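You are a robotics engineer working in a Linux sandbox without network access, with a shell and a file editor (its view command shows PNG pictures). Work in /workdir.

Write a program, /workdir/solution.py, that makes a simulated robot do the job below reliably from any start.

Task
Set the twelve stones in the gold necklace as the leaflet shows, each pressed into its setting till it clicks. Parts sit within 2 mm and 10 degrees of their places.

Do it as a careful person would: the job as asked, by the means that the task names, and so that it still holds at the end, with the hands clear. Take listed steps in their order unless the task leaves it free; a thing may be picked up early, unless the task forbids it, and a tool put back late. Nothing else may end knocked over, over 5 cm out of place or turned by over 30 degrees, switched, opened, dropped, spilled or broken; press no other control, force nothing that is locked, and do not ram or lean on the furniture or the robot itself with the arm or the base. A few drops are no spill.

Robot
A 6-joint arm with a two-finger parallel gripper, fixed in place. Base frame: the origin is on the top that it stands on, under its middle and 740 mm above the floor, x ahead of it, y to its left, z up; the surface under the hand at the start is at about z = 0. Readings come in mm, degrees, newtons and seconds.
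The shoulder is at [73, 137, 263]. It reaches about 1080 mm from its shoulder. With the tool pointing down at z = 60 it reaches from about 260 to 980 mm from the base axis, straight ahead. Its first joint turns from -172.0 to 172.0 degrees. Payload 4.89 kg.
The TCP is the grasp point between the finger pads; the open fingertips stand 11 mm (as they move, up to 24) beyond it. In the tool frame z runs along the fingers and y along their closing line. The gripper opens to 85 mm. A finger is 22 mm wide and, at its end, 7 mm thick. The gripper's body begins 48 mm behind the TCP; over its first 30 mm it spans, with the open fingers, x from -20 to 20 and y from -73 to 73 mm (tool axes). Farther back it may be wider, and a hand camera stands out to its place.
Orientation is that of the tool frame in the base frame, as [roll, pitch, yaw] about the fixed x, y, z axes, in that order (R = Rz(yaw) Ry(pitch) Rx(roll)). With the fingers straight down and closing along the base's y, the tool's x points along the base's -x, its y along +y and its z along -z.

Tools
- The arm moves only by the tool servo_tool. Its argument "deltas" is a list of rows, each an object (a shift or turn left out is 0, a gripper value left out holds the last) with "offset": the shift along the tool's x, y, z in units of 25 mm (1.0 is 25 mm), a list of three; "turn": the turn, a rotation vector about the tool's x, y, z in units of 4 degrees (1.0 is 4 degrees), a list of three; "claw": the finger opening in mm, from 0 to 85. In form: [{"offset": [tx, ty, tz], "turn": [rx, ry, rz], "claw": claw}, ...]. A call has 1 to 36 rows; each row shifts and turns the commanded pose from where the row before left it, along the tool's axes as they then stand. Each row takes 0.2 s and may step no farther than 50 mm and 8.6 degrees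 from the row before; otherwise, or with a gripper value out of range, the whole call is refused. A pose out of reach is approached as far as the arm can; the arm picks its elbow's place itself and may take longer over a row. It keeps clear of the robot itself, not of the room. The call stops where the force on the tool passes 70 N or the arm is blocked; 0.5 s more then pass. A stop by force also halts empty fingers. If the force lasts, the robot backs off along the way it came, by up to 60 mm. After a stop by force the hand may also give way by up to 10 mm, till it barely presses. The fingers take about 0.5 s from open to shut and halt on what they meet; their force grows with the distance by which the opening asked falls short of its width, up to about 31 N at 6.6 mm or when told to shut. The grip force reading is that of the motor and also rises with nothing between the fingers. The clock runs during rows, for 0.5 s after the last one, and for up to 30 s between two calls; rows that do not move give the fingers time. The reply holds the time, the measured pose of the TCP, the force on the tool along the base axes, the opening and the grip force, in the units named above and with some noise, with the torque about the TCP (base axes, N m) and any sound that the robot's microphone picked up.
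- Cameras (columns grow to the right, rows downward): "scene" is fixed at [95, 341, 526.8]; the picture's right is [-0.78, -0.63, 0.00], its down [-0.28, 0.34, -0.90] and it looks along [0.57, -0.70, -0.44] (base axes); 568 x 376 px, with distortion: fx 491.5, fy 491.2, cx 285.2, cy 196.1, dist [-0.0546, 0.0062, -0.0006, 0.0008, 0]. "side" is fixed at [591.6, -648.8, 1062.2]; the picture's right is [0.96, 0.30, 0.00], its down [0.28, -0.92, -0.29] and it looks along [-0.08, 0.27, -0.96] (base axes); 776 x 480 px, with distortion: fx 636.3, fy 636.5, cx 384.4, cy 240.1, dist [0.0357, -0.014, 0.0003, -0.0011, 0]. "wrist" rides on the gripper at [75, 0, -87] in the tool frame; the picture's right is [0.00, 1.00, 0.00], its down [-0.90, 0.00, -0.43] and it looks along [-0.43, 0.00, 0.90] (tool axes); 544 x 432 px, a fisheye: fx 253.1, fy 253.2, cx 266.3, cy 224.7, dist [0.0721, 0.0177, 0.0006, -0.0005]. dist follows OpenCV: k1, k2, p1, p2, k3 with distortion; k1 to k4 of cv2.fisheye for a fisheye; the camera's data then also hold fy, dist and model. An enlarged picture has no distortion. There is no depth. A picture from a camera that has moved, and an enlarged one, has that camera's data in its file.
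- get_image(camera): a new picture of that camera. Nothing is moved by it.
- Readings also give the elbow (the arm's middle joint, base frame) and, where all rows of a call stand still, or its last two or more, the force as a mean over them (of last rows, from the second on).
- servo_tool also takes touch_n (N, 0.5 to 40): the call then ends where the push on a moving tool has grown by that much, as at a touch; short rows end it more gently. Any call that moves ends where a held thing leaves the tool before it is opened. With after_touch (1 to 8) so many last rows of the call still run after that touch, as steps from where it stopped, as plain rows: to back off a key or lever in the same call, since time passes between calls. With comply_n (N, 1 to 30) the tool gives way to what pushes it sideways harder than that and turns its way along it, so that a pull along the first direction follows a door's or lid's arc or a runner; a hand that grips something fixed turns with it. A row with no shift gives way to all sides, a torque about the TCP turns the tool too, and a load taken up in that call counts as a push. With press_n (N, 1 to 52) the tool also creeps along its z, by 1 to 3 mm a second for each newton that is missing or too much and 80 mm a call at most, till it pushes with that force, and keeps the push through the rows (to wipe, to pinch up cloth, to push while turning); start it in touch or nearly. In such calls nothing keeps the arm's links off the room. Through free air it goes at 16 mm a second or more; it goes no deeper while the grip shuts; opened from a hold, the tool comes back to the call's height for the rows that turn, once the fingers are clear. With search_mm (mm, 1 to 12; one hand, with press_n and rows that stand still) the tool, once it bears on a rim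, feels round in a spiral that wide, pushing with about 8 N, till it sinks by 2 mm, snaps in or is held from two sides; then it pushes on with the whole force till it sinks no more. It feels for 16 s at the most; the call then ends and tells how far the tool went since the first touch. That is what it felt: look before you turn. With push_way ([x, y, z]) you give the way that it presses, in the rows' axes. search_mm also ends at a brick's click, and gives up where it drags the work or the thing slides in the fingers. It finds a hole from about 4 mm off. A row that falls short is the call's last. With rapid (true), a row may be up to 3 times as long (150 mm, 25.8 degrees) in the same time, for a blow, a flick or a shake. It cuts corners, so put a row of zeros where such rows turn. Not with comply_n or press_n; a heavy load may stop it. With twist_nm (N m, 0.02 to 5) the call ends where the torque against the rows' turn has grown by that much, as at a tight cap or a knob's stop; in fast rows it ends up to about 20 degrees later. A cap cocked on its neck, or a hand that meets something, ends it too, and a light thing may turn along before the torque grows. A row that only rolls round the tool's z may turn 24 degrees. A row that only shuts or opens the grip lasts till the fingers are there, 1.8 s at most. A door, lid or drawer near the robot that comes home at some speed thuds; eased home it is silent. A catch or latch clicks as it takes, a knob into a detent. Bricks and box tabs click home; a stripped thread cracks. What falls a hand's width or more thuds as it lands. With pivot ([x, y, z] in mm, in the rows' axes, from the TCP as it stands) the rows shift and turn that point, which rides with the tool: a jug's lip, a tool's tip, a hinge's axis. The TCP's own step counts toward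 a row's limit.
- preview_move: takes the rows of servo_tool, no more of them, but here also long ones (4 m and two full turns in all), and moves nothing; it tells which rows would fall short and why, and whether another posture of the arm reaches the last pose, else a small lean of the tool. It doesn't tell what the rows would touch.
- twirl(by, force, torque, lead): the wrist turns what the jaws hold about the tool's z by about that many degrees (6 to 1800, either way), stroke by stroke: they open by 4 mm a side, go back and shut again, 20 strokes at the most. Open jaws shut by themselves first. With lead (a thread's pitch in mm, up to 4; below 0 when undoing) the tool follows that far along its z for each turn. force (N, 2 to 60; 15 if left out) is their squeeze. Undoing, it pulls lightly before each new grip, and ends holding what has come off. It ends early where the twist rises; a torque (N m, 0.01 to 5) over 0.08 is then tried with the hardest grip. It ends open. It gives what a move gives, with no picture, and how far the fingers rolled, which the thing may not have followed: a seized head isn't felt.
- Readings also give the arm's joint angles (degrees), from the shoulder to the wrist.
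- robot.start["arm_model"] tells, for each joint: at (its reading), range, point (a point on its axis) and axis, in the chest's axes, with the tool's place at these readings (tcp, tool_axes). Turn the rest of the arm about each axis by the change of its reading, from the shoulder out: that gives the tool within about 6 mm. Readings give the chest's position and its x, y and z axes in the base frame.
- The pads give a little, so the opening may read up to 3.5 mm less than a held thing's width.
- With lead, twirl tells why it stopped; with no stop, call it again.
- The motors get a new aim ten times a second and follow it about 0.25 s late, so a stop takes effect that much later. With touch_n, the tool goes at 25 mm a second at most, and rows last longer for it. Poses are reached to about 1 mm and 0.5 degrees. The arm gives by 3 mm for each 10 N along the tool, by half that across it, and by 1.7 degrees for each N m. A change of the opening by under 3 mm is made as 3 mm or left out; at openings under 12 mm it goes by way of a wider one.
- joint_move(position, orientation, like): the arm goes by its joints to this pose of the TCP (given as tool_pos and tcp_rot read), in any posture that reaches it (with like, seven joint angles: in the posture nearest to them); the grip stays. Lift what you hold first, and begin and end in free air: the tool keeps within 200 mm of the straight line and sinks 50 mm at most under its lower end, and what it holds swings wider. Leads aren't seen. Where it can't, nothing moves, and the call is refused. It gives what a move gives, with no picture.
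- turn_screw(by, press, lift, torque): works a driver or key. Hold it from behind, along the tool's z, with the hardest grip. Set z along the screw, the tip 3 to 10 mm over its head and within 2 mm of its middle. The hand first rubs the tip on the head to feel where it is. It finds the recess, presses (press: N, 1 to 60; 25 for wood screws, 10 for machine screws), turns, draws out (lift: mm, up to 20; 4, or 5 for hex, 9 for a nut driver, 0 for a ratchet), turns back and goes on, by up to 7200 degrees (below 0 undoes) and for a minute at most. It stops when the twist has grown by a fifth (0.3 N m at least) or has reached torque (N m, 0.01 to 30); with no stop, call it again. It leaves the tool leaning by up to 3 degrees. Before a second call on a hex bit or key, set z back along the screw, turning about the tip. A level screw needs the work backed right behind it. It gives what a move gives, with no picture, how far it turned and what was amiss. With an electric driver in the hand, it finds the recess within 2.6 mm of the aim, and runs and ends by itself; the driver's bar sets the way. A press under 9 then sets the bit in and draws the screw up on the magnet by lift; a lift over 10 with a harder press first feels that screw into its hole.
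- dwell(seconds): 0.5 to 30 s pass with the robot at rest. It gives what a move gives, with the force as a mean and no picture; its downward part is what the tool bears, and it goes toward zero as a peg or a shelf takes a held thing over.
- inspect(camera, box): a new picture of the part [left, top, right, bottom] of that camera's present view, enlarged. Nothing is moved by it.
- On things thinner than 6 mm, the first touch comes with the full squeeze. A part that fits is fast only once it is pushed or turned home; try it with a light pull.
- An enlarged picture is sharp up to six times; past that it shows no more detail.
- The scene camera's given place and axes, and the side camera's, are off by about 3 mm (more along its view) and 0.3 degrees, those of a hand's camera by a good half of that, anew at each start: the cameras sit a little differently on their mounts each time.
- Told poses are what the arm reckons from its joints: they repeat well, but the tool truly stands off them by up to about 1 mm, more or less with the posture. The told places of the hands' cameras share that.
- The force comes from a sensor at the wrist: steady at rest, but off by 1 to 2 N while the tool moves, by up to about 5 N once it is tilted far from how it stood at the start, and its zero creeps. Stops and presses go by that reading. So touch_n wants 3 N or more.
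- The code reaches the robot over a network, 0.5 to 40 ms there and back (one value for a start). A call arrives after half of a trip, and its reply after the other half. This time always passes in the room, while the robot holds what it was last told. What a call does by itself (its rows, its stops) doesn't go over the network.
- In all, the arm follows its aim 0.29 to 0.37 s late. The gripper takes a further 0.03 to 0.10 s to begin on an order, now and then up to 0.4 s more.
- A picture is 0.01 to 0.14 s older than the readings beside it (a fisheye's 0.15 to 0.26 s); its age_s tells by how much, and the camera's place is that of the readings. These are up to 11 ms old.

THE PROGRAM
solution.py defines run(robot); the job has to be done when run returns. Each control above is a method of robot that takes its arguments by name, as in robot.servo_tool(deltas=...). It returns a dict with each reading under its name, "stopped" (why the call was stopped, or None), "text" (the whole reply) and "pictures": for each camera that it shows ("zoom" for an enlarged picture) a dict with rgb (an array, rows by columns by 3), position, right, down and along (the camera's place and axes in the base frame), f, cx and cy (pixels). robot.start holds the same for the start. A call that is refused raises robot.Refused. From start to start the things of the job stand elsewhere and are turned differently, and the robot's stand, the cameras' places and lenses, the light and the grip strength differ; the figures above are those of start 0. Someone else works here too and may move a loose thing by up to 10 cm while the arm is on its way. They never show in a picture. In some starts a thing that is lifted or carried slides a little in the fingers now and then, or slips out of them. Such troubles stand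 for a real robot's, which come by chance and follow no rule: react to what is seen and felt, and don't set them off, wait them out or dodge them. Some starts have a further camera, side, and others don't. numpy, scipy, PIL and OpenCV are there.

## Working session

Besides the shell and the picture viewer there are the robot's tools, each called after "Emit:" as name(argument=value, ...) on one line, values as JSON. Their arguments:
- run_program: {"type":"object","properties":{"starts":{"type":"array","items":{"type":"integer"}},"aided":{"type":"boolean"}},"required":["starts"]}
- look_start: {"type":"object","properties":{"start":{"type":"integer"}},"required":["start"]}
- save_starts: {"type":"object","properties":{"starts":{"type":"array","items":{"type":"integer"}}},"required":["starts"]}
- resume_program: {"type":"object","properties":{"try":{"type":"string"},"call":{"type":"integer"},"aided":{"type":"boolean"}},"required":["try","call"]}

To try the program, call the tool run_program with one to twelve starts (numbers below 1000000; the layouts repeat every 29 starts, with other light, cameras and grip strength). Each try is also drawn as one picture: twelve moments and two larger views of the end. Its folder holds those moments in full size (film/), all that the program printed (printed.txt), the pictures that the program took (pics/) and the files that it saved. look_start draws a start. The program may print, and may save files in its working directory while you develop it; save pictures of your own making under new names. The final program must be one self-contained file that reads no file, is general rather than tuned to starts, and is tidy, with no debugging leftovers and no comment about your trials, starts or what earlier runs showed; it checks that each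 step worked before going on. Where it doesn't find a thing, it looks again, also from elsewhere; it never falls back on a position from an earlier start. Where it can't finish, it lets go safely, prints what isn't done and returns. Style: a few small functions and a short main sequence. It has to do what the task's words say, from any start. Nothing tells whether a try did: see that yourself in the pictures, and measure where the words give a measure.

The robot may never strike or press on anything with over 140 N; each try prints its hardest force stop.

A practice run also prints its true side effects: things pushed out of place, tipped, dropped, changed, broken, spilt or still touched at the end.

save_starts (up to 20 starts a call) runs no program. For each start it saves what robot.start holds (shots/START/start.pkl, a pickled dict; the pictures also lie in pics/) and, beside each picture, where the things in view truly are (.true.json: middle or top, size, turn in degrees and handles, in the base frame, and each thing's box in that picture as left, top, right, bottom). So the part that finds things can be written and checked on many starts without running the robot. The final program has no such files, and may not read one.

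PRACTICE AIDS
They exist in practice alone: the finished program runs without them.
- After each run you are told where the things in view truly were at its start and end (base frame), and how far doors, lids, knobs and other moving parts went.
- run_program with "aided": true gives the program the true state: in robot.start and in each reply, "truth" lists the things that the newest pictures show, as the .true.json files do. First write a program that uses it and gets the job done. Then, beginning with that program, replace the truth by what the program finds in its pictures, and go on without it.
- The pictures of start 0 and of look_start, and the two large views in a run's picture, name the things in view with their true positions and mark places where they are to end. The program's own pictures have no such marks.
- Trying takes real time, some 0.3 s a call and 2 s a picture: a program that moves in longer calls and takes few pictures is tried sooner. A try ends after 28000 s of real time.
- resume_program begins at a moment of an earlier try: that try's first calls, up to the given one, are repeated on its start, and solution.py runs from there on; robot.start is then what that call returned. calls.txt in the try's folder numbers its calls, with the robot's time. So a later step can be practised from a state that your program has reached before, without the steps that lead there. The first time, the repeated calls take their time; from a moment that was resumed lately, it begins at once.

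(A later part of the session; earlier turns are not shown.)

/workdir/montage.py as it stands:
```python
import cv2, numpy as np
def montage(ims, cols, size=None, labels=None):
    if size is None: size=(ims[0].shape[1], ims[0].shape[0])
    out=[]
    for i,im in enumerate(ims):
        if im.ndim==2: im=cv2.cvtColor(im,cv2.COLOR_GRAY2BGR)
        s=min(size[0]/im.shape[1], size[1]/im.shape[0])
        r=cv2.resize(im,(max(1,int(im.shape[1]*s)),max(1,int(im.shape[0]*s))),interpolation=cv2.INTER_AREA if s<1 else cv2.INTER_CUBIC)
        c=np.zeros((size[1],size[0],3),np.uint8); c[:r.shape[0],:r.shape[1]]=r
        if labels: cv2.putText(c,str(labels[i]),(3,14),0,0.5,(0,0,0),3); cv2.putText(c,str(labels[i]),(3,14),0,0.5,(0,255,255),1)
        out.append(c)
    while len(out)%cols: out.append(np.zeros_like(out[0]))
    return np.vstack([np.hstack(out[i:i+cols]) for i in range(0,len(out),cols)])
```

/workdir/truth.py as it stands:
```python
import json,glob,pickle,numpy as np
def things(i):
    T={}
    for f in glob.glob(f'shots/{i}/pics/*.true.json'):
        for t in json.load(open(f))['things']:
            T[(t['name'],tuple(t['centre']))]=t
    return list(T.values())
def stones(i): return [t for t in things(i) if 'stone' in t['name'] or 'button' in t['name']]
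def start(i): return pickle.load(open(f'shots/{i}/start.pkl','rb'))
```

Emit:
run_program(starts=[3])

```text
start 3: the program ran to its end; ended at 72 s after 62 calls; force stops 0; side effects: none; picture: runs/006_start3/film.png
truly, at the start (base frame, mm): white pearl button middle [461.0, -225.0, 6.0], turned 123.0 degrees; square green stone middle [450.0, -115.0, 6.0], turned -65.0 degrees; round blue stone middle [820.0, -283.0, 6.0], turned 47.0 degrees; oval red stone middle [557.0, -67.0, 6.0], turned -86.0 degrees; round blue stone middle [633.0, -480.0, 6.0], turned 65.0 degrees; square green stone middle [596.0, -519.0, 6.0], turned 111.0 degrees; white pearl button middle [781.0, -471.0, 6.0], turned -165.0 degrees; white pearl button middle [812.0, -411.0, 6.0], turned 101.0 degrees; oval purple stone middle [369.0, -238.0, 6.0], turned -153.0 degrees; square orange stone middle [553.0, 5.0, 6.0], turned -75.0 degrees; oval purple stone middle [511.0, -134.0, 6.0], turned 41.0 degrees; white pearl button middle [947.0, -418.0, 6.0], turned 55.0 degrees; teal crystal drop middle [291.0, -31.0, 19.0], turned 135.0 degrees; setting slate middle [636.0, -255.0, 10.0], turned -45.0 degrees; white pearl bead middle [328.0, 9.0, 8.0], turned 123.0 degrees; blue barrel bead middle [366.0, 46.0, 10.0], turned 79.0 degrees
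truly, at the end (base frame, mm): white pearl button middle [461.0, -225.0, 6.0], turned 123.0 degrees; square green stone middle [590.0, -207.0, 24.0], turned -45.0 degrees; round blue stone middle [820.0, -283.0, 6.0], turned 47.0 degrees; oval red stone middle [557.0, -67.0, 6.0], turned -86.0 degrees; round blue stone middle [633.0, -480.0, 6.0], turned 65.0 degrees; square green stone middle [596.0, -519.0, 6.0], turned 111.0 degrees; white pearl button middle [781.0, -471.0, 6.0], turned -165.0 degrees; white pearl button middle [812.0, -411.0, 6.0], turned 101.0 degrees; oval purple stone middle [369.0, -238.0, 6.0], turned -153.0 degrees; square orange stone middle [553.0, 5.0, 6.0], turned -75.0 degrees; oval purple stone middle [511.0, -134.0, 6.0], turned 41.0 degrees; white pearl button middle [947.0, -418.0, 6.0], turned 55.0 degrees; setting slate middle [636.0, -255.0, 10.0], turned -45.0 degrees; necklace leaflet middle [838.0, -93.0, 133.0], turned -50.0 degrees; blue barrel bead middle [366.0, 46.0, 10.0], turned 79.0 degrees; white pearl bead middle [328.0, 9.0, 8.0], turned 123.0 degrees
-135.2] F [0.7, 0.7, 7.4] M [0.08, 0.0, 0.01] w 16.8 42.1  {'mean force': [0.9, 0.52, 7.65]}
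go [ 1.  -0.2  4.2] [-0.1  0.1  0.2] | t 59.6 [590.8, -206.5, 47.2] [179.9, -0.1, -135.2] F [-1.1, 0.8, 10.6] M [0.16, 0.08, 0.02] w 16.8 41.6  {'mean force': [-1.32, 1.19, 10.55]}
go [ 0.9 -0.2  5.2] [-0.  -0.   0.2] | t 60.8 [590.7, -206.5, 47.2] [180.0, 0.0, -135.2] F [0.0, 1.7, 12.8] M [0.1, 0.06, 0.02] w 16.8 41.8  {'mean force': [-0.15, 1.63, 12.77]}
go [ 0.9 -0.2  6.2] [-0.  -0.   0.2] | t 62.0 [590.7, -206.5, 47.2] [180.0, 0.0, -135.2] F [-0.9, 1.9, 15.4] M [0.13, 0.04, 0.01] w 16.8 41.6  {'mean force': [-0.79, 2.11, 15.3]}
go [ 0.9 -0.2  7.2] [-0.  -0.   0.2] | t 63.2 [590.7, -206.5, 47.2] [180.0, 0.0, -135.2] F [-1.6, 2.8, 18.2] M [0.06, 0.05, 0.01] w 16.8 42.2  {'mean force': [-1.55, 2.52, 17.86]}
go [ 0.9 -0.2  8.1] [0.1 0.  0.2] | t 64.5 [590.7, -206.5, 47.1] [-179.9, 0.0, -135.2] F [-2.4, 2.9, 20.3] M [0.13, 0.02, 0.04] w 16.8 42.2  {'mean force': [-2.35, 2.99, 20.4]}
go [ 0.9 -0.2  9.1] [0.1 0.  0.2] | t 65.7 [590.7, -206.5, 47.1] [-179.9, 0.0, -135.2] F [-2.9, 3.5, 22.8] M [0.12, 0.07, 0.03] w 16.8 41.9  {'mean force': [-2.97, 3.36, 22.83]}
go [0.7 0.2 9. ] [-0.1 -0.   0.2] | t 66.9 [590.5, -206.1, 46.0] [179.9, 0.0, -135.2] F [-3.3, 4.3, 23.2] M [0.17, 0.11, 0.01] w 16.8 41.3  {'mean force': [-3.2, 4.23, 23.05], 'heard': 'snap'}
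go [ 0.6  0.2 10. ] [-0.  -0.   0.2] | t 68.1 [590.4, -206.1, 46.0] [180.0, 0.0, -135.2] F [-3.7, 4.2, 25.7] M [0.11, 0.1, 0.01] w 16.8 42.0  {'mean force': [-3.74, 4.1, 25.61]}
go [ 0.6  0.2 11. ] [-0.  -0.   0.2] | t 69.4 [590.4, -206.1, 46.0] [180.0, 0.0, -135.2] F [-4.4, 4.4, 28.2] M [0.12, 0.11, 0.02] w 16.8 41.9  {'mean force': [-4.4, 4.37, 28.19]}
time: 69.4
tool_pos: [590.4, -206.1, 46.0]
tcp_rot: [180.0, 0.0, -135.2]
contact_force: [-4.4, 4.4, 28.2]
mean force: [-4.4, 4.37, 28.19]
moment: [0.12, 0.11, 0.02]
grip_width: 16.8
grasp_force: 41.9
joint angles: [-34.9, 34.0, 0.0, 112.6, 146.6, 90.0, -79.7]
elbow: [259.2, -129.9, 615.0]
joints allow a turn about the tool's z of: [250.0, -90.0]
chest position: [0.1, 0.1, 263.1]
chest axes: [[1.0, 0.0, 0.0005], [0.0, 1.0, -0.0002], [-0.0005, 0.0002, 1.0]]
go [ 0.   0.  -0.1] [-0.  -0.   0.2] | t 70.8 [590.4, -206.1, 45.9] [180.0, 0.0, -135.2] F [0.1, -0.1, 0.5] M [0.02, 0.03, 0.02] w 27.6 0.1  {'mean force': [-0.12, -0.18, 0.65]}
go [-0.3  0.3  0.4] [-0.  -0.   0.2] | t 71.6 [590.1, -205.8, 76.3] [180.0, 0.0, -135.2] F [0.0, -0.1, -0.2] M [0.02, -0.01, 0.01] w 27.6 0.1  {}
```

```bash
cd /workdir; cut -c1-230 runs/006_start3/printed.txt | tail -n +14;  python3 -c "
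import cv2,glob,pickle
from montage import *
L=pickle.load(open('runs/006_start3/log.pkl','rb'))
cv2.imwrite('tmp/a.png',montage([l[1]['rgb'][:,:,::-1] for l in L],4,(480,480)))"
```

```text
go [ 0.2 -0.2  0.3] [-0.2  0.  -0.1] | t 20.1 [583.4, -307.2, 48.3] [179.9, 40.0, -134.9] F [-1.3, -1.0, 2.6] M [-0.02, -0.01, 0.01] w 85.2 0.0  {'mean force': [-0.95, -1.15, 2.04]}
go [-0.   0.1  0.3] [-0.1  0.1 -0.1] | t 21.1 [583.2, -306.9, 126.3] [180.0, 39.9, -134.9] F [-0.9, -1.2, 1.6] M [0.05, -0.04, 0.03] w 85.2 0.1  {}
jm [ 0.2 -0.1  0.1] [-0.1  0.  -0.1] | t 22.7 [583.4, -307.1, 90.1] [179.9, 0.0, -134.9] F [-0.1, 0.0, 0.1] M [0.01, -0.02, 0.02] w 85.2 0.2  {}
go [ 0.1 -0.1  0. ] [-0.1  0.  -0.1] | t 24.1 [583.3, -307.1, 52.0] [179.9, 0.0, -134.9] F [-0.4, -0.2, 0.2] M [0.04, -0.06, 0.01] w 0.0 33.1  {'mean force': [0.08, -0.23, 0.03]}
go [ 0.1 -0.1 14.1] [-0.1  0.  -0.1] | t 26.8 [583.3, -307.1, 44.1] [179.9, 0.0, -134.9] F [0.0, -0.1, 0.6] M [0.03, 0.01, 0.03] w 0.0 32.7 stopped in row 11: the force on the tool changed by as much  {}
go [-0.1 -0.1 -0.2] [-0.1  0.  -0.1] | t 27.6 [583.1, -307.1, 51.8] [179.9, 0.0, -134.9] F [-0.3, -0.1, 0.0] M [0.02, -0.04, 0.0] w 0.0 32.9  {}
go [-0.3 -0.1  0. ] [-0.1  0.  -0.1] | t 29.1 [614.5, -304.6, 52.0] [179.9, 0.0, -134.9] F [-0.5, -0.3, 0.4] M [0.03, -0.06, 0.02] w 0.0 33.1  {'mean force': [-0.03, -0.2, 0.04]}
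go [-0.3 -0.5 11.3] [-0.1  0.  -0.1] | t 32.2 [614.5, -305.0, 41.3] [179.9, 0.0, -134.9] F [-0.6, -0.1, 0.8] M [-0.01, -0.07, 0.0] w 0.0 32.7 stopped in row 13: the force on the tool changed by as much  {}
go [-0.3 -0.3 -0.3] [-0.1  0.  -0.1] | t 33.0 [614.5, -304.8, 51.7] [179.9, 0.0, -134.9] F [-0.3, -0.5, -0.8] M [0.07, -0.05, -0.01] w 0.0 33.2  {}
go [-0.5  0.   0.3] [-0.1  0.  -0.1] | t 34.8 [663.8, -226.7, 52.3] [179.9, 0.0, -134.9] F [-0.3, -0.6, 0.2] M [0.09, -0.04, 0.02] w 0.0 33.1  {'mean force': [-0.04, -0.37, 0.14]}
go [-0.3  0.2  9.6] [-0.1  0.  -0.1] | t 38.3 [664.0, -226.5, 39.6] [179.9, 0.0, -134.9] F [-0.3, -0.6, 1.4] M [0.12, -0.01, 0.01] w 0.0 32.8 stopped in row 14: the force on the tool changed by as much  {}
go [-0.3  0.  -0.4] [-0.1  0.  -0.1] | t 39.1 [664.0, -226.7, 51.6] [179.9, 0.0, -134.9] F [-0.4, 0.0, -0.5] M [0.0, -0.06, 0.0] w 0.0 33.3  {}
go [-0.2  0.2  0.6] [-0.   0.  -0.1] | t 40.1 [664.1, -226.5, 100.6] [180.0, 0.0, -134.9] F [0.1, -0.3, -0.2] M [0.05, 0.01, -0.01] w 36.0 0.1  {}
jm [-0.1  0.1 -0.2] [ 0.2 -0.1  0.1] | t 41.9 [449.9, -114.9, 99.8] [-179.8, 0.1, -155.1] F [0.1, -0.3, 0.3] M [0.04, 0.02, 0.0] w 36.0 0.1  {}
go [-0.1  0.6 -0.3] [ 0.1 -0.1  0. ] | t 43.1 [449.9, -114.4, 28.7] [-179.9, 0.1, -155.0] F [-0.5, -0.3, 0.3] M [0.05, -0.08, 0.01] w 36.0 0.1  {}
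go [-0.1  0.6 -0.2] [ 0.1 -0.1  0. ] | t 44.7 [449.9, -114.4, 28.8] [-179.9, 0.1, -155.0] F [-0.3, -0.1, 0.8] M [0.04, -0.05, 0.02] w 16.8 41.2  {'mean force': [-0.39, -0.24, 0.82]}
go [ 0.1 -0.2  0. ] [ 0.1 -0.1  0.1] | t 45.8 [450.1, -115.2, 100.0] [-179.9, 0.1, -155.1] F [-0.2, -0.4, -0.6] M [0.04, -0.04, 0.0] w 16.8 42.3  {}
jm [ 0.1 -0.2  0. ] [-0.1  0.1  0.2] | t 47.3 [589.9, -206.5, 100.0] [179.9, -0.1, -135.2] F [-0.5, 0.1, 0.0] M [-0.01, -0.07, 0.01] w 16.8 41.6  {}
go [-0.3 -0.1 -0.5] [-0.1  0.1  0.2] | t 48.5 [589.5, -206.4, 55.5] [179.9, -0.1, -135.2] F [-0.1, 0.3, 0.2] M [-0.04, -0.03, 0.03] w 16.8 41.7  {}
go [-0.2 -0.2  0.3] [-0.1  0.1  0.2] | t 49.8 [589.6, -206.5, 51.3] [179.9, -0.1, -135.2] F [-0.1, 0.0, 0.6] M [0.0, -0.01, 0.02] w 16.8 42.0  {'mean force': [-0.08, -0.1, 0.48]}
go [-0.2 -0.1  0.1] [-0.1  0.1  0.2] | t 51.0 [589.6, -206.4, 50.1] [179.9, -0.1, -135.2] F [-0.1, -0.3, 0.5] M [0.05, -0.01, 0.02] w 16.8 41.7  {'mean force': [-0.16, -0.08, 0.57]}
go [ 0.1 -0.1  0.1] [-0.1 -0.   0.2] | t 52.2 [589.9, -206.4, 49.1] [179.9, 0.0, -135.2] F [1.2, 0.2, 0.4] M [0.1, -0.08, 0.02] w 16.8 41.0  {'mean force': [1.21, 0.33, 0.49]}
go [-0.  -0.1  0.1] [-0.1  0.1  0.2] | t 53.5 [589.8, -206.4, 48.1] [179.9, -0.1, -135.2] F [0.6, -0.2, 0.7] M [0.08, -0.03, 0.0] w 16.8 41.6  {'mean force': [0.85, -0.09, 0.39]}
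go [0.5 0.  0.4] [-0.1  0.1  0.2] | t 54.7 [590.3, -206.3, 47.4] [179.9, -0.1, -135.2] F [0.2, -0.5, 1.7] M [0.06, -0.01, 0.01] w 16.8 41.8  {'mean force': [0.3, -0.26, 1.68]}
go [ 0.5 -0.1  1.4] [-0.1  0.1  0.2] | t 55.9 [590.3, -206.4, 47.4] [179.9, -0.1, -135.2] F [-0.1, -0.1, 3.0] M [0.04, 0.01, 0.01] w 16.8 41.6  {'mean force': [0.02, -0.32, 3.18]}
go [ 0.8 -0.2  2.3] [-0.1  0.1  0.2] | t 57.1 [590.6, -206.5, 47.3] [179.9, -0.1, -135.2] F [-0.3, 0.0, 5.6] M [0.07, 0.02, 0.01] w 16.8 42.2  {'mean force': [-0.3, -0.03, 5.52]}
go [ 0.6 -0.2  3.3] [-0.  -0.   0.2] | t 58.4 [590.4, -206.5, 47.3] [180.0, 0.0, -135.2] F [0.7, 0.7, 7.4] M [0.08, 0.0, 0.01] w 16.8 42.1  {'mean force': [0.9, 0.52, 7.65]}
go [ 1.  -0.2  4.2] [-0.1  0.1  0.2] | t 59.6 [590.8, -206.5, 47.2] [179.9, -0.1, -135.2] F [-1.1, 0.8, 10.6] M [0.16, 0.08, 0.02] w 16.8 41.6  {'mean force': [-1.32, 1.19, 10.55]}
go [ 0.9 -0.2  5.2] [-0.  -0.   0.2] | t 60.8 [590.7, -206.5, 47.2] [180.0, 0.0, -135.2] F [0.0, 1.7, 12.8] M [0.1, 0.06, 0.02] w 16.8 41.8  {'mean force': [-0.15, 1.63, 12.77]}
go [ 0.9 -0.2  6.2] [-0.  -0.   0.2] | t 62.0 [590.7, -206.5, 47.2] [180.0, 0.0, -135.2] F [-0.9, 1.9, 15.4] M [0.13, 0.04, 0.01] w 16.8 41.6  {'mean force': [-0.79, 2.11, 15.3]}
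go [ 0.9 -0.2  7.2] [-0.  -0.   0.2] | t 63.2 [590.7, -206.5, 47.2] [180.0, 0.0, -135.2] F [-1.6, 2.8, 18.2] M [0.06, 0.05, 0.01] w 16.8 42.2  {'mean force': [-1.55, 2.52, 17.86]}
go [ 0.9 -0.2  8.1] [0.1 0.  0.2] | t 64.5 [590.7, -206.5, 47.1] [-179.9, 0.0, -135.2] F [-2.4, 2.9, 20.3] M [0.13, 0.02, 0.04] w 16.8 42.2  {'mean force': [-2.35, 2.99, 20.4]}
go [ 0.9 -0.2  9.1] [0.1 0.  0.2] | t 65.7 [590.7, -206.5, 47.1] [-179.9, 0.0, -135.2] F [-2.9, 3.5, 22.8] M [0.12, 0.07, 0.03] w 16.8 41.9  {'mean force': [-2.97, 3.36, 22.83]}
go [0.7 0.2 9. ] [-0.1 -0.   0.2] | t 66.9 [590.5, -206.1, 46.0] [179.9, 0.0, -135.2] F [-3.3, 4.3, 23.2] M [0.17, 0.11, 0.01] w 16.8 41.3  {'mean force': [-3.2, 4.23, 23.05], 'heard': 'snap'}
go [ 0.6  0.2 10. ] [-0.  -0.   0.2] | t 68.1 [590.4, -206.1, 46.0] [180.0, 0.0, -135.2] F [-3.7, 4.2, 25.7] M [0.11, 0.1, 0.01] w 16.8 42.0  {'mean force': [-3.74, 4.1, 25.61]}
go [ 0.6  0.2 11. ] [-0.  -0.   0.2] | t 69.4 [590.4, -206.1, 46.0] [180.0, 0.0, -135.2] F [-4.4, 4.4, 28.2] M [0.12, 0.11, 0.02] w 16.8 41.9  {'mean force': [-4.4, 4.37, 28.19]}
time: 69.4
tool_pos: [590.4, -206.1, 46.0]
tcp_rot: [180.0, 0.0, -135.2]
contact_force: [-4.4, 4.4, 28.2]
mean force: [-4.4, 4.37, 28.19]
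moment: [0.12, 0.11, 0.02]
grip_width: 16.8
grasp_force: 41.9
joint angles: [-34.9, 34.0, 0.0, 112.6, 146.6, 90.0, -79.7]
elbow: [259.2, -129.9, 615.0]
joints allow a turn about the tool's z of: [250.0, -90.0]
chest position: [0.1, 0.1, 263.1]
chest axes: [[1.0, 0.0, 0.0005], [0.0, 1.0, -0.0002], [-0.0005, 0.0002, 1.0]]
go [ 0.   0.  -0.1] [-0.  -0.   0.2] | t 70.8 [590.4, -206.1, 45.9] [180.0, 0.0, -135.2] F [0.1, -0.1, 0.5] M [0.02, 0.03, 0.02] w 27.6 0.1  {'mean force': [-0.12, -0.18, 0.65]}
go [-0.3  0.3  0.4] [-0.  -0.   0.2] | t 71.6 [590.1, -205.8, 76.3] [180.0, 0.0, -135.2] F [0.0, -0.1, -0.2] M [0.02, -0.01, 0.01] w 27.6 0.1  {}
```

View /workdir/tmp/a.png

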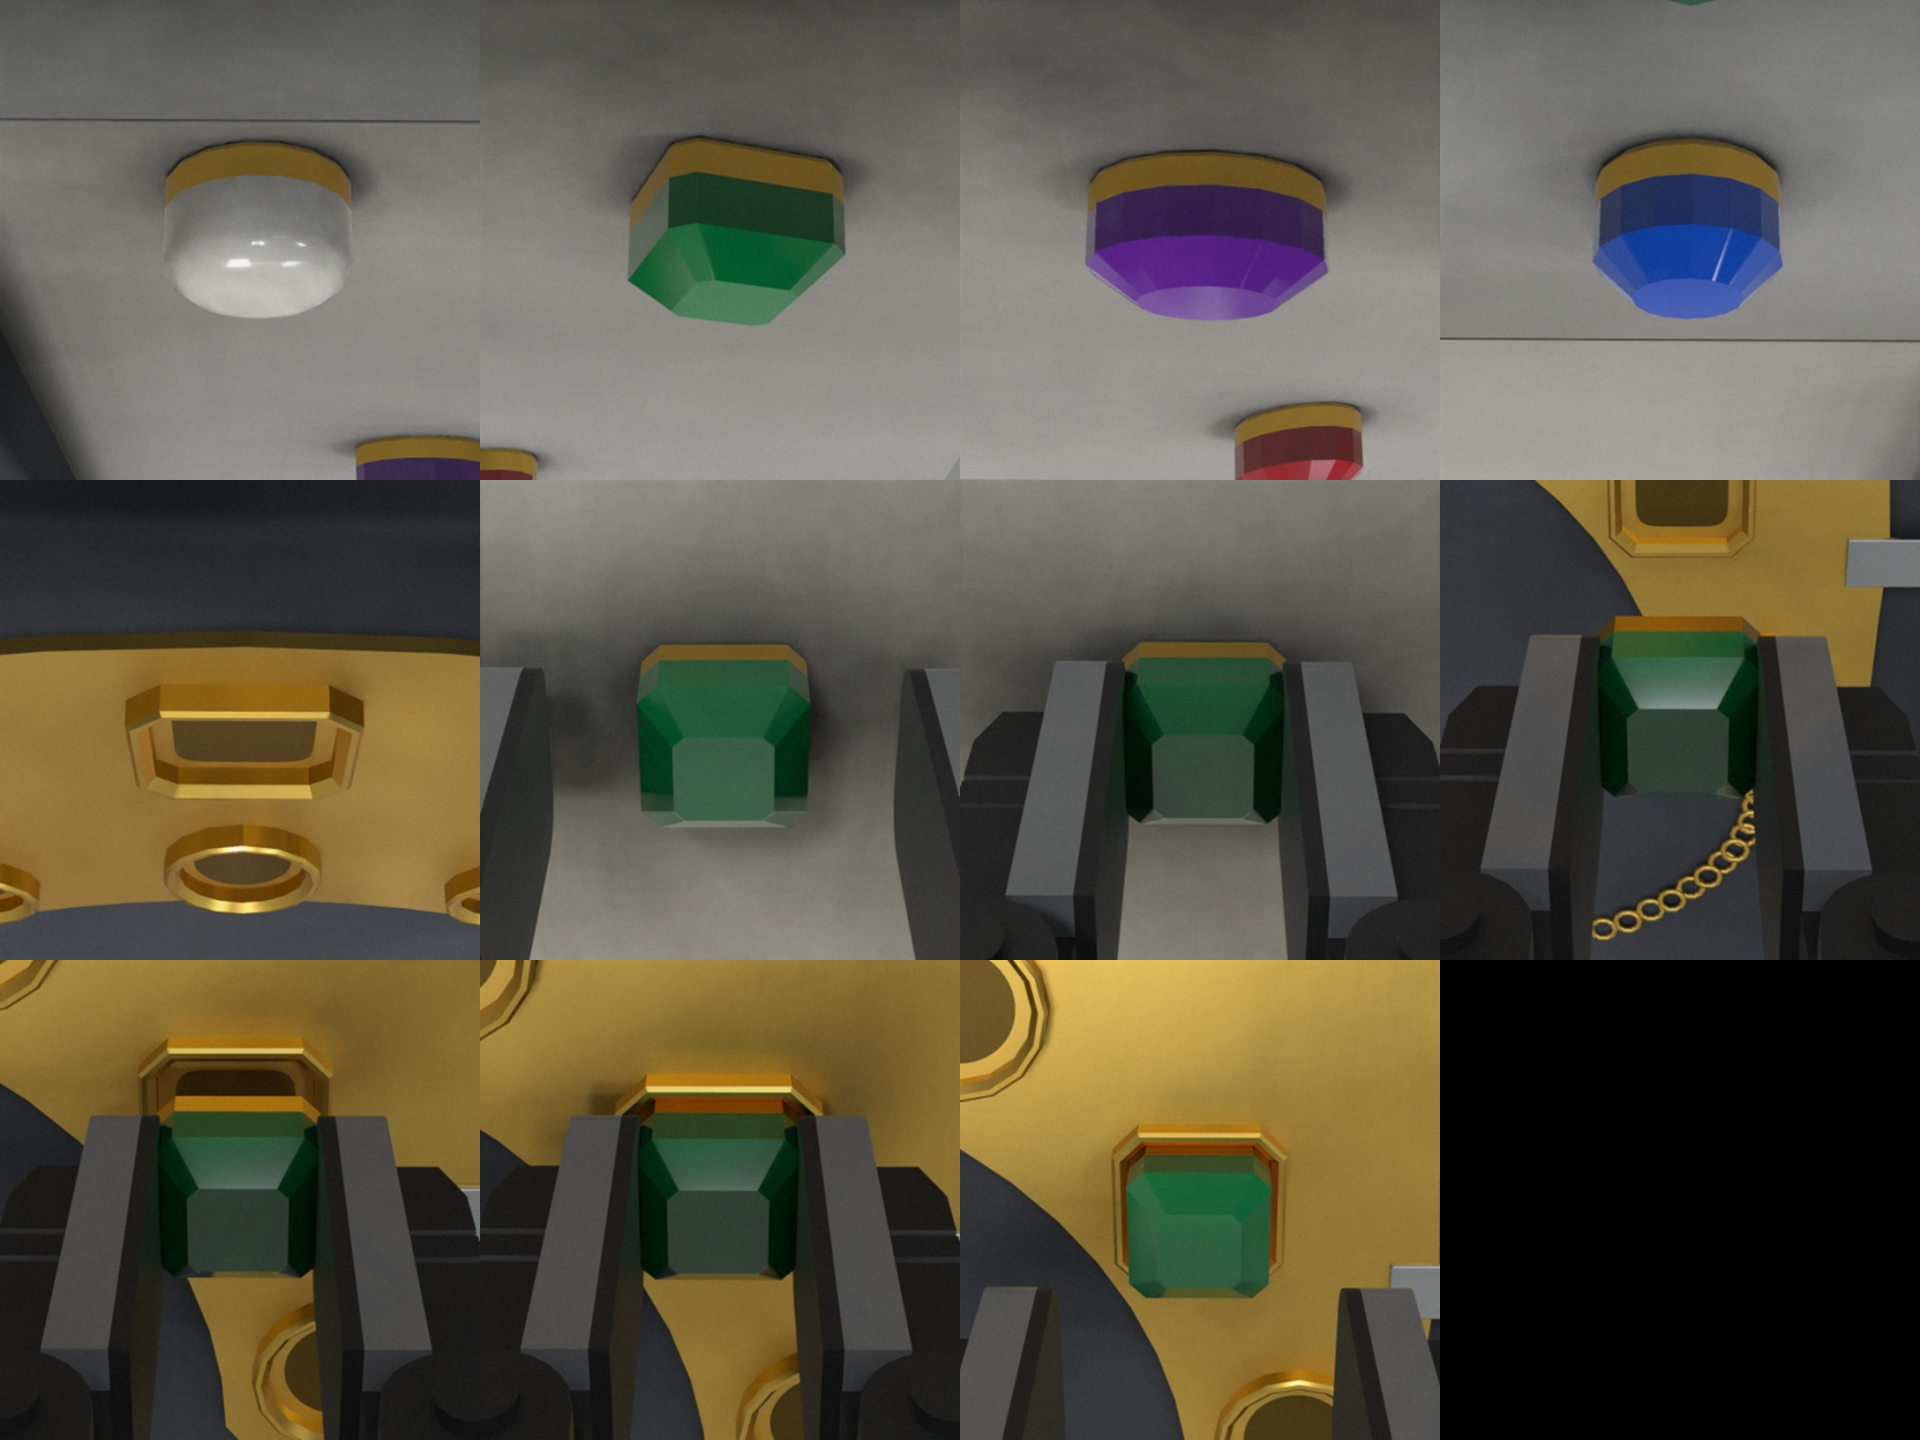

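```bash
cd /workdir; cat > dev/slates.py <<'E'
import sys; sys.path.insert(0,'.'); sys.path.insert(0,'dev')
from truth import *
import cv2,time
from scipy.spatial.transform import Rotation as Rot
SET=np.array([(-37.83,-24.45),(37.83,-24.45),(0,-33.86),(-80.25,38.35),(80.25,38.35),(-66.9,1.63),(66.9,1.63),(-76.1,-47.2),(76.1,-47.2),(-40.35,-67.2),(40.35,-67.2),(0,-74.1)])
def project(p,X):
    d=X-p['position']; x,y,z=d@p['right'],d@p['down'],np.maximum(d@p['along'],1e-3)
    x,y=x/z,y/z; r2=x*x+y*y; k=p['dist']
    if p['model']=='fisheye':
        r=np.sqrt(r2)+1e-9; t=np.arctan(r); s=t*(1+k[0]*t**2+k[1]*t**4)/r
    else: s=np.where(r2<1.5,1+k[0]*r2+k[1]*r2**2,10)
    return np.stack([p['cx']+p['f']*x*s,p['cy']+p['f']*y*s],-1)
def turn2(a): c,s=np.cos(np.radians(a)),np.sin(np.radians(a)); return np.array([[c,-s],[s,c]])
def rough(p,step=5.0):
    g=np.arange(-1100,1100,step); X,Y=np.meshgrid(g,g)
    px=project(p,np.stack([X,Y,np.full_like(X,17)],-1)).astype(np.float32)
    im=cv2.remap(p['rgb'],px[...,0],px[...,1],cv2.INTER_LINEAR,borderValue=(128,128,128))
    h,s,v=cv2.split(cv2.cvtColor(im,cv2.COLOR_RGB2HSV))
    gold=((h>=13)&(h<=35)&(s>85)).astype(np.float32); dark=((v<0.7*np.median(p['rgb']))&(gold==0)).astype(np.float32)
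    t=np.arange(-160,161,step); T=np.stack(np.meshgrid(t,t),-1); best=(-9,)
    for yaw in range(0,360,6):
        L=T@turn2(yaw); d=np.linalg.norm(L[:,:,None]-SET,axis=-1).min(-1)
        bib=(d<18).astype(np.float32); rest=((d>30)&(np.abs(L)<(112,105)).all(-1)).astype(np.float32)
        sc=cv2.filter2D(gold,-1,bib/bib.sum()-rest/rest.sum())+0.3*cv2.filter2D(dark,-1,rest/rest.sum())
        _,m,_,loc=cv2.minMaxLoc(sc)
        if m>best[0]: best=(round(m,2),g[loc[0]],g[loc[1]],yaw)
    return best
if __name__=='__main__':
  for i in range(40):
    s=start(i); t=time.time()
    print(i,{k:tuple(map(float,rough(p))) for k,p in s['pictures'].items()},round(time.time()-t,1))
E
python3 dev/slates.py
```

```text
0 {'scene': (1.24, 645.0, -330.0, 312.0), 'wrist': (1.25, 635.0, -325.0, 312.0), 'side': (1.19, 640.0, -325.0, 318.0)} 3.6
1 {'scene': (1.24, 650.0, -255.0, 318.0), 'wrist': (0.7, 910.0, -165.0, 180.0), 'side': (1.26, 635.0, -255.0, 318.0)} 3.4
2 {'scene': (1.26, 630.0, -320.0, 312.0), 'wrist': (1.25, 635.0, -320.0, 312.0), 'side': (0.85, 630.0, -330.0, 312.0)} 3.5
3 {'scene': (1.24, 645.0, -255.0, 318.0), 'wrist': (1.25, 630.0, -255.0, 312.0), 'side': (1.25, 635.0, -260.0, 318.0)} 3.4
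4 {'scene': (1.22, 705.0, -330.0, 312.0), 'wrist': (1.25, 705.0, -330.0, 312.0), 'side': (1.25, 710.0, -325.0, 312.0)} 3.5
5 {'scene': (1.24, 335.0, 715.0, 42.0), 'wrist': (1.11, 325.0, 705.0, 48.0), 'side': (1.14, 330.0, 710.0, 48.0)} 3.5
6 {'scene': (1.25, 640.0, -330.0, 318.0), 'wrist': (0.94, 630.0, -330.0, 318.0), 'side': (1.06, 630.0, -325.0, 312.0)} 3.5
7 {'scene': (1.24, 260.0, -620.0, 270.0), 'wrist': (1.1, 270.0, -630.0, 270.0), 'side': (1.25, 270.0, -630.0, 270.0)} 3.6
8 {'scene': (1.26, 275.0, -625.0, 270.0), 'wrist': (0.82, 655.0, -545.0, 264.0), 'side': (1.25, 270.0, -635.0, 270.0)} 3.6
9 {'scene': (1.24, 695.0, -320.0, 312.0), 'wrist': (1.21, 700.0, -330.0, 312.0), 'side': (1.23, 710.0, -325.0, 318.0)} 3.9
10 {'scene': (1.25, 730.0, -325.0, 312.0), 'wrist': (0.94, 700.0, -330.0, 318.0), 'side': (1.19, 705.0, -320.0, 312.0)} 3.5
11 {'scene': (1.24, 655.0, -335.0, 312.0), 'wrist': (1.24, 635.0, -325.0, 312.0), 'side': (1.24, 635.0, -330.0, 318.0)} 3.5
12 {'scene': (1.19, 675.0, -285.0, 312.0), 'wrist': (0.98, 670.0, -290.0, 312.0), 'side': (1.24, 670.0, -290.0, 312.0)} 3.5
13 {'scene': (1.25, 700.0, -325.0, 312.0), 'wrist': (1.24, 700.0, -325.0, 312.0), 'side': (1.25, 705.0, -325.0, 318.0)} 3.6
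14 {'scene': (1.24, 695.0, -395.0, 312.0), 'wrist': (1.22, 705.0, -390.0, 312.0), 'side': (1.25, 710.0, -400.0, 318.0)} 3.7
15 {'scene': (1.24, 610.0, -295.0, 318.0), 'wrist': (1.25, 600.0, -285.0, 312.0), 'side': (1.24, 595.0, -290.0, 318.0)} 4.1
16 {'scene': (1.21, 640.0, -270.0, 312.0), 'wrist': (1.23, 630.0, -250.0, 312.0), 'side': (1.2, 635.0, -250.0, 318.0)} 3.8
17 {'scene': (1.2, 640.0, -250.0, 312.0), 'wrist': (1.24, 630.0, -250.0, 312.0), 'side': (1.25, 640.0, -255.0, 318.0)} 3.8
18 {'scene': (1.24, 665.0, -285.0, 312.0), 'wrist': (1.19, 670.0, -295.0, 312.0), 'side': (1.15, 675.0, -285.0, 312.0)} 3.6
19 {'scene': (1.25, 265.0, 655.0, 48.0), 'wrist': (0.82, 265.0, 640.0, 54.0), 'side': (1.25, 255.0, 630.0, 42.0)} 4.0
20 {'scene': (1.24, 680.0, -290.0, 312.0), 'wrist': (0.99, 670.0, -290.0, 312.0), 'side': (1.25, 670.0, -290.0, 318.0)} 4.1
21 {'scene': (1.25, 635.0, -330.0, 318.0), 'wrist': (0.99, 640.0, -325.0, 318.0), 'side': (1.25, 635.0, -325.0, 312.0)} 3.7
22 {'scene': (1.24, 635.0, -250.0, 312.0), 'wrist': (1.11, 635.0, -260.0, 318.0), 'side': (1.25, 635.0, -255.0, 318.0)} 3.6
23 {'scene': (1.23, 705.0, -320.0, 312.0), 'wrist': (1.25, 705.0, -330.0, 312.0), 'side': (1.22, 705.0, -320.0, 312.0)} 4.1
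24 {'scene': (1.24, 635.0, -250.0, 312.0), 'wrist': (1.02, 635.0, -250.0, 312.0), 'side': (1.25, 640.0, -255.0, 318.0)} 3.7
25 {'scene': (1.24, 635.0, -325.0, 318.0), 'wrist': (1.06, 635.0, -330.0, 318.0), 'side': (1.25, 640.0, -330.0, 318.0)} 3.8
26 {'scene': (1.23, 635.0, -330.0, 312.0), 'wrist': (1.18, 630.0, -330.0, 312.0), 'side': (1.22, 635.0, -325.0, 318.0)} 3.7
27 {'scene': (1.21, 650.0, -275.0, 312.0), 'wrist': (1.05, 635.0, -255.0, 312.0), 'side': (1.25, 635.0, -250.0, 312.0)} 3.7
28 {'scene': (1.24, 670.0, -290.0, 312.0), 'wrist': (1.24, 670.0, -290.0, 312.0), 'side': (0.67, 670.0, -290.0, 318.0)} 3.8
29 {'scene': (1.22, 640.0, -325.0, 318.0), 'wrist': (0.82, 645.0, -340.0, 342.0), 'side': (1.25, 635.0, -325.0, 318.0)} 3.8
30 {'scene': (1.23, 655.0, -255.0, 312.0), 'wrist': (1.25, 635.0, -260.0, 318.0), 'side': (1.19, 640.0, -250.0, 318.0)} 3.7
31 {'scene': (1.21, 640.0, -335.0, 318.0), 'wrist': (1.2, 635.0, -325.0, 318.0), 'side': (1.24, 640.0, -325.0, 318.0)} 3.6
32 {'scene': (1.24, 640.0, -255.0, 312.0), 'wrist': (0.76, 655.0, -265.0, 0.0), 'side': (1.24, 640.0, -260.0, 318.0)} 3.4
33 {'scene': (1.2, 710.0, -320.0, 312.0), 'wrist': (0.96, 695.0, -325.0, 312.0), 'side': (1.13, 705.0, -325.0, 318.0)} 3.6
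34 {'scene': (1.22, 335.0, 710.0, 42.0), 'wrist': (0.95, 320.0, 700.0, 42.0), 'side': (1.25, 325.0, 715.0, 48.0)} 3.5
35 {'scene': (1.23, 620.0, -325.0, 318.0), 'wrist': (1.21, 635.0, -330.0, 312.0), 'side': (1.24, 635.0, -325.0, 312.0)} 3.5
36 {'scene': (1.26, 270.0, -630.0, 270.0), 'wrist': (1.28, 270.0, -630.0, 270.0), 'side': (1.26, 275.0, -635.0, 270.0)} 3.5
37 {'scene': (1.25, 280.0, -635.0, 270.0), 'wrist': (1.26, 270.0, -630.0, 270.0), 'side': (1.25, 270.0, -630.0, 270.0)} 3.8
38 {'scene': (1.25, 705.0, -330.0, 312.0), 'wrist': (1.25, 705.0, -325.0, 312.0), 'side': (1.23, 705.0, -325.0, 312.0)} 3.4
39 {'scene': (1.24, 710.0, -325.0, 312.0), 'wrist': (0.91, 705.0, -335.0, 312.0), 'side': (1.26, 705.0, -320.0, 318.0)} 3.4
```

```bash
cd /workdir; cat >> truth.py <<'E'
_S={0:(636,-325),1:(636,-255),2:(636,-325),3:(636,-255),4:(707,-325),5:(325,707),6:(636,-325),7:(270,-630),8:(270,-630),9:(707,-325),10:(707,-325),11:(636,-325),12:(672,-290),13:(707,-325),14:(707,-396),15:(601,-290),16:(636,-255),17:(636,-255),18:(672,-290),19:(255,636),20:(672,-290),21:(636,-325),22:(636,-255),23:(707,-325),24:(636,-255),25:(636,-325),26:(636,-325),27:(636,-255),28:(672,-290)}
def slate(i):
    i%=29; return np.array(_S[i],float),{5:45,19:45,7:-90,8:-90}.get(i,-45)
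def turn2(a): c,s=np.cos(np.radians(a)),np.sin(np.radians(a)); return np.array([[c,-s],[s,c]])
E
python3 -c "
from truth import *
import cv2
im=np.full((800,1500,3),255,np.uint8); f=lambda p:(int(900+p[0]),int(350-p[1]))
cv2.rectangle(im,f((-115,-107)),f((115,107)),(0,0,0),1)
for u in range(-800,700,100): cv2.putText(im,str(u),f((u,-430)),0,.4,(0,0,0))
for v in range(-400,400,100): cv2.putText(im,str(v),f((-890,v)),0,.4,(0,0,0))
col=dict(white=(150,150,150),green=(0,160,0),blue=(255,0,0),red=(0,0,255),purple=(200,0,160),orange=(0,140,255))
A=[]
for i in range(40):
    o,y=slate(i); R=turn2(y)
    cv2.circle(im,f((np.array([60,0])-o)@R),8,(0,0,0),1)
    for t in things(i):
        p=(np.array(t['centre'][:2])-o)@R
        if 'leaflet' in t['name']:
            c=np.array([(-1,-1),(1,-1),(1,1),(-1,1)])*np.array(t['size'][:2])/2@turn2(t['yaw']-y).T+p
            cv2.polylines(im,[np.array([f(q) for q in c])],True,(0,100,100)); print(i,t['name'],p.round(),t['yaw']-y)
        elif 'stone' in t['name'] or 'button' in t['name']:
            cv2.circle(im,f(p),5,[v for k,v in col.items() if k in t['name']][0],-1); A.append(p)
        elif 'slate' not in t['name']:
            cv2.circle(im,f(p),8,(0,0,0),2); cv2.putText(im,t['name'][:12],f(p+(-90,0)),0,.35,(0,0,0))
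A=np.array(A);print(A.min(0),A.max(0), np.linalg.norm(np.maximum(np.abs(A)-(115,107.5),0),axis=1).min())
cv2.imwrite('tmp/a.png',im)
"
```

```text
0 necklace leaflet [-70. 252.] 8.0
2 sun catcher leaflet [-640.  234.] 0.0
8 necklace leaflet [-46. 273.] 6.0
11 necklace leaflet [-42. 269.] 10.0
15 sun catcher leaflet [-640.  234.] 0.0
17 sun catcher leaflet [-640.  234.] 0.0
21 sun catcher leaflet [-640.  234.] 0.0
22 necklace leaflet [ 29. 279.] -6.0
23 sun catcher leaflet [-640.  234.] 0.0
28 sun catcher leaflet [-641.  233.] 0.0
34 sun catcher leaflet [-640.  234.] 0.0
35 necklace leaflet [-17. 267.] -4.0
38 necklace leaflet [-66. 252.] -1.0
[-350.01785669 -270.11479041] [356.38181772 221.32442251] 27.55739520663056
```

View /workdir/tmp/a.png

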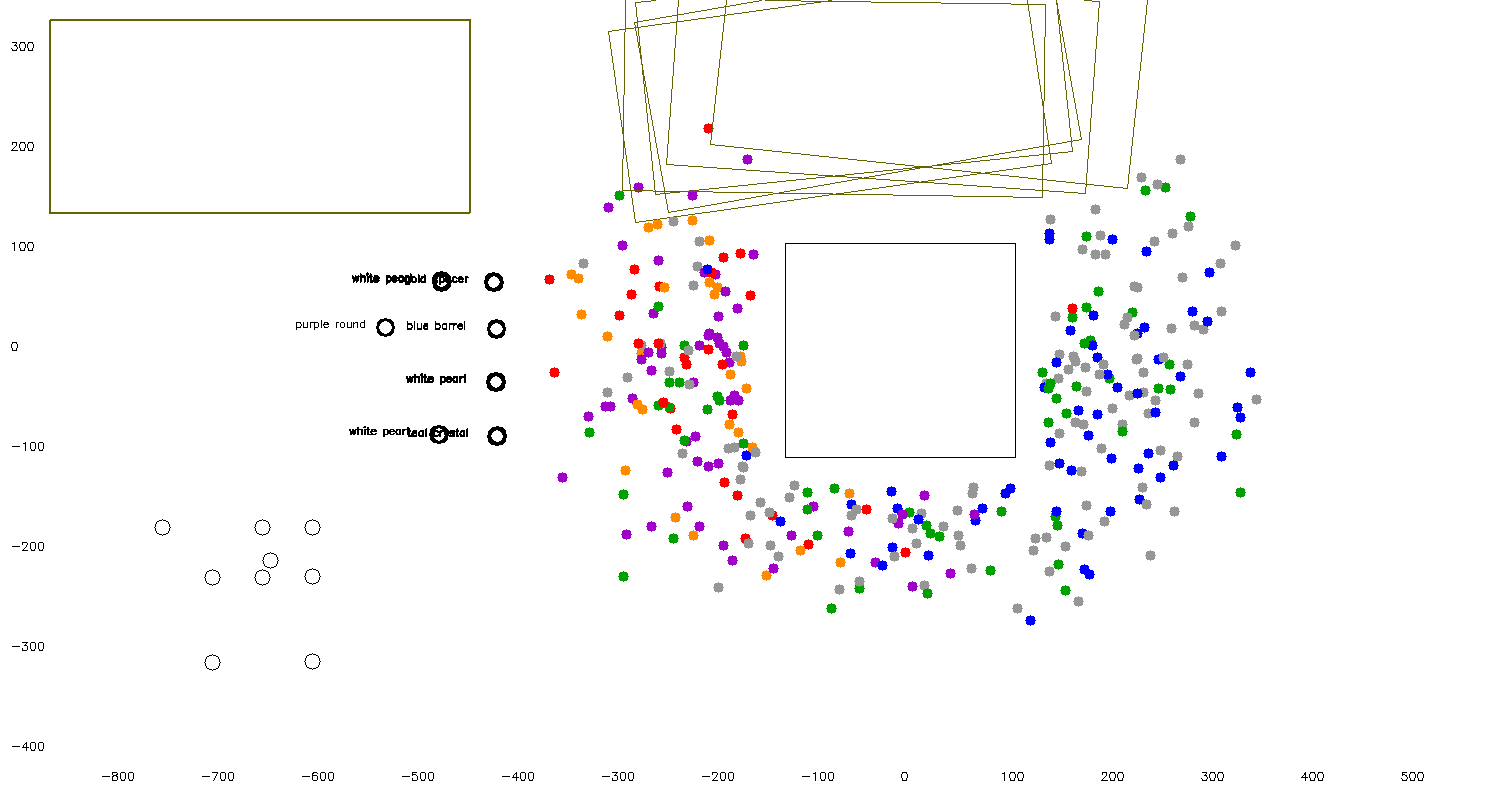

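```bash
cd /workdir; python3 -c "
from truth import *
from montage import *
import sys; sys.path.insert(0,'dev')
from slates import project
ims=[];lab=[]
for i in range(29):
    o,y=slate(i); R=turn2(y)
    P=np.array([(np.array(t['centre'][:2])-o)@R for t in stones(i)])
    if P[:,1].max()>105:
        print(i,P[P[:,1]>105].round().tolist())
        p=start(i)['pictures']['side']
        U,V=np.meshgrid(np.arange(-450,450,1.5),np.arange(450,-50,-1.5)); W=np.stack([U,V],-1)@R.T+o
        px=project(p,np.dstack([W,np.zeros_like(U)])).astype(np.float32)
        ims.append(cv2.remap(p['rgb'],px[...,0],px[...,1],cv2.INTER_CUBIC)[...,::-1]); lab.append(i)
cv2.imwrite('tmp/a.png',montage(ims,3,None,lab))
"
```

```text
3 [[150.0, 110.0], [-243.0, 125.0]]
7 [[150.0, 131.0], [257.0, 166.0], [-262.0, 162.0]]
8 [[212.0, 111.0]]
9 [[-200.0, 108.0]]
11 [[-190.0, 110.0]]
12 [[266.0, 163.0]]
15 [[-192.0, 221.0]]
18 [[255.0, 109.0]]
19 [[187.0, 113.0], [-208.0, 154.0]]
20 [[-281.0, 155.0], [149.0, 117.0], [242.0, 173.0]]
21 [[201.0, 115.0]]
22 [[281.0, 190.0], [288.0, 123.0]]
23 [[245.0, 159.0], [-251.0, 122.0]]
24 [[272.0, 117.0]]
25 [[-226.0, 129.0]]
26 [[196.0, 141.0]]
27 [[-291.0, 143.0], [-207.0, 129.0]]
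28 [[291.0, 134.0], [-152.0, 190.0]]
```

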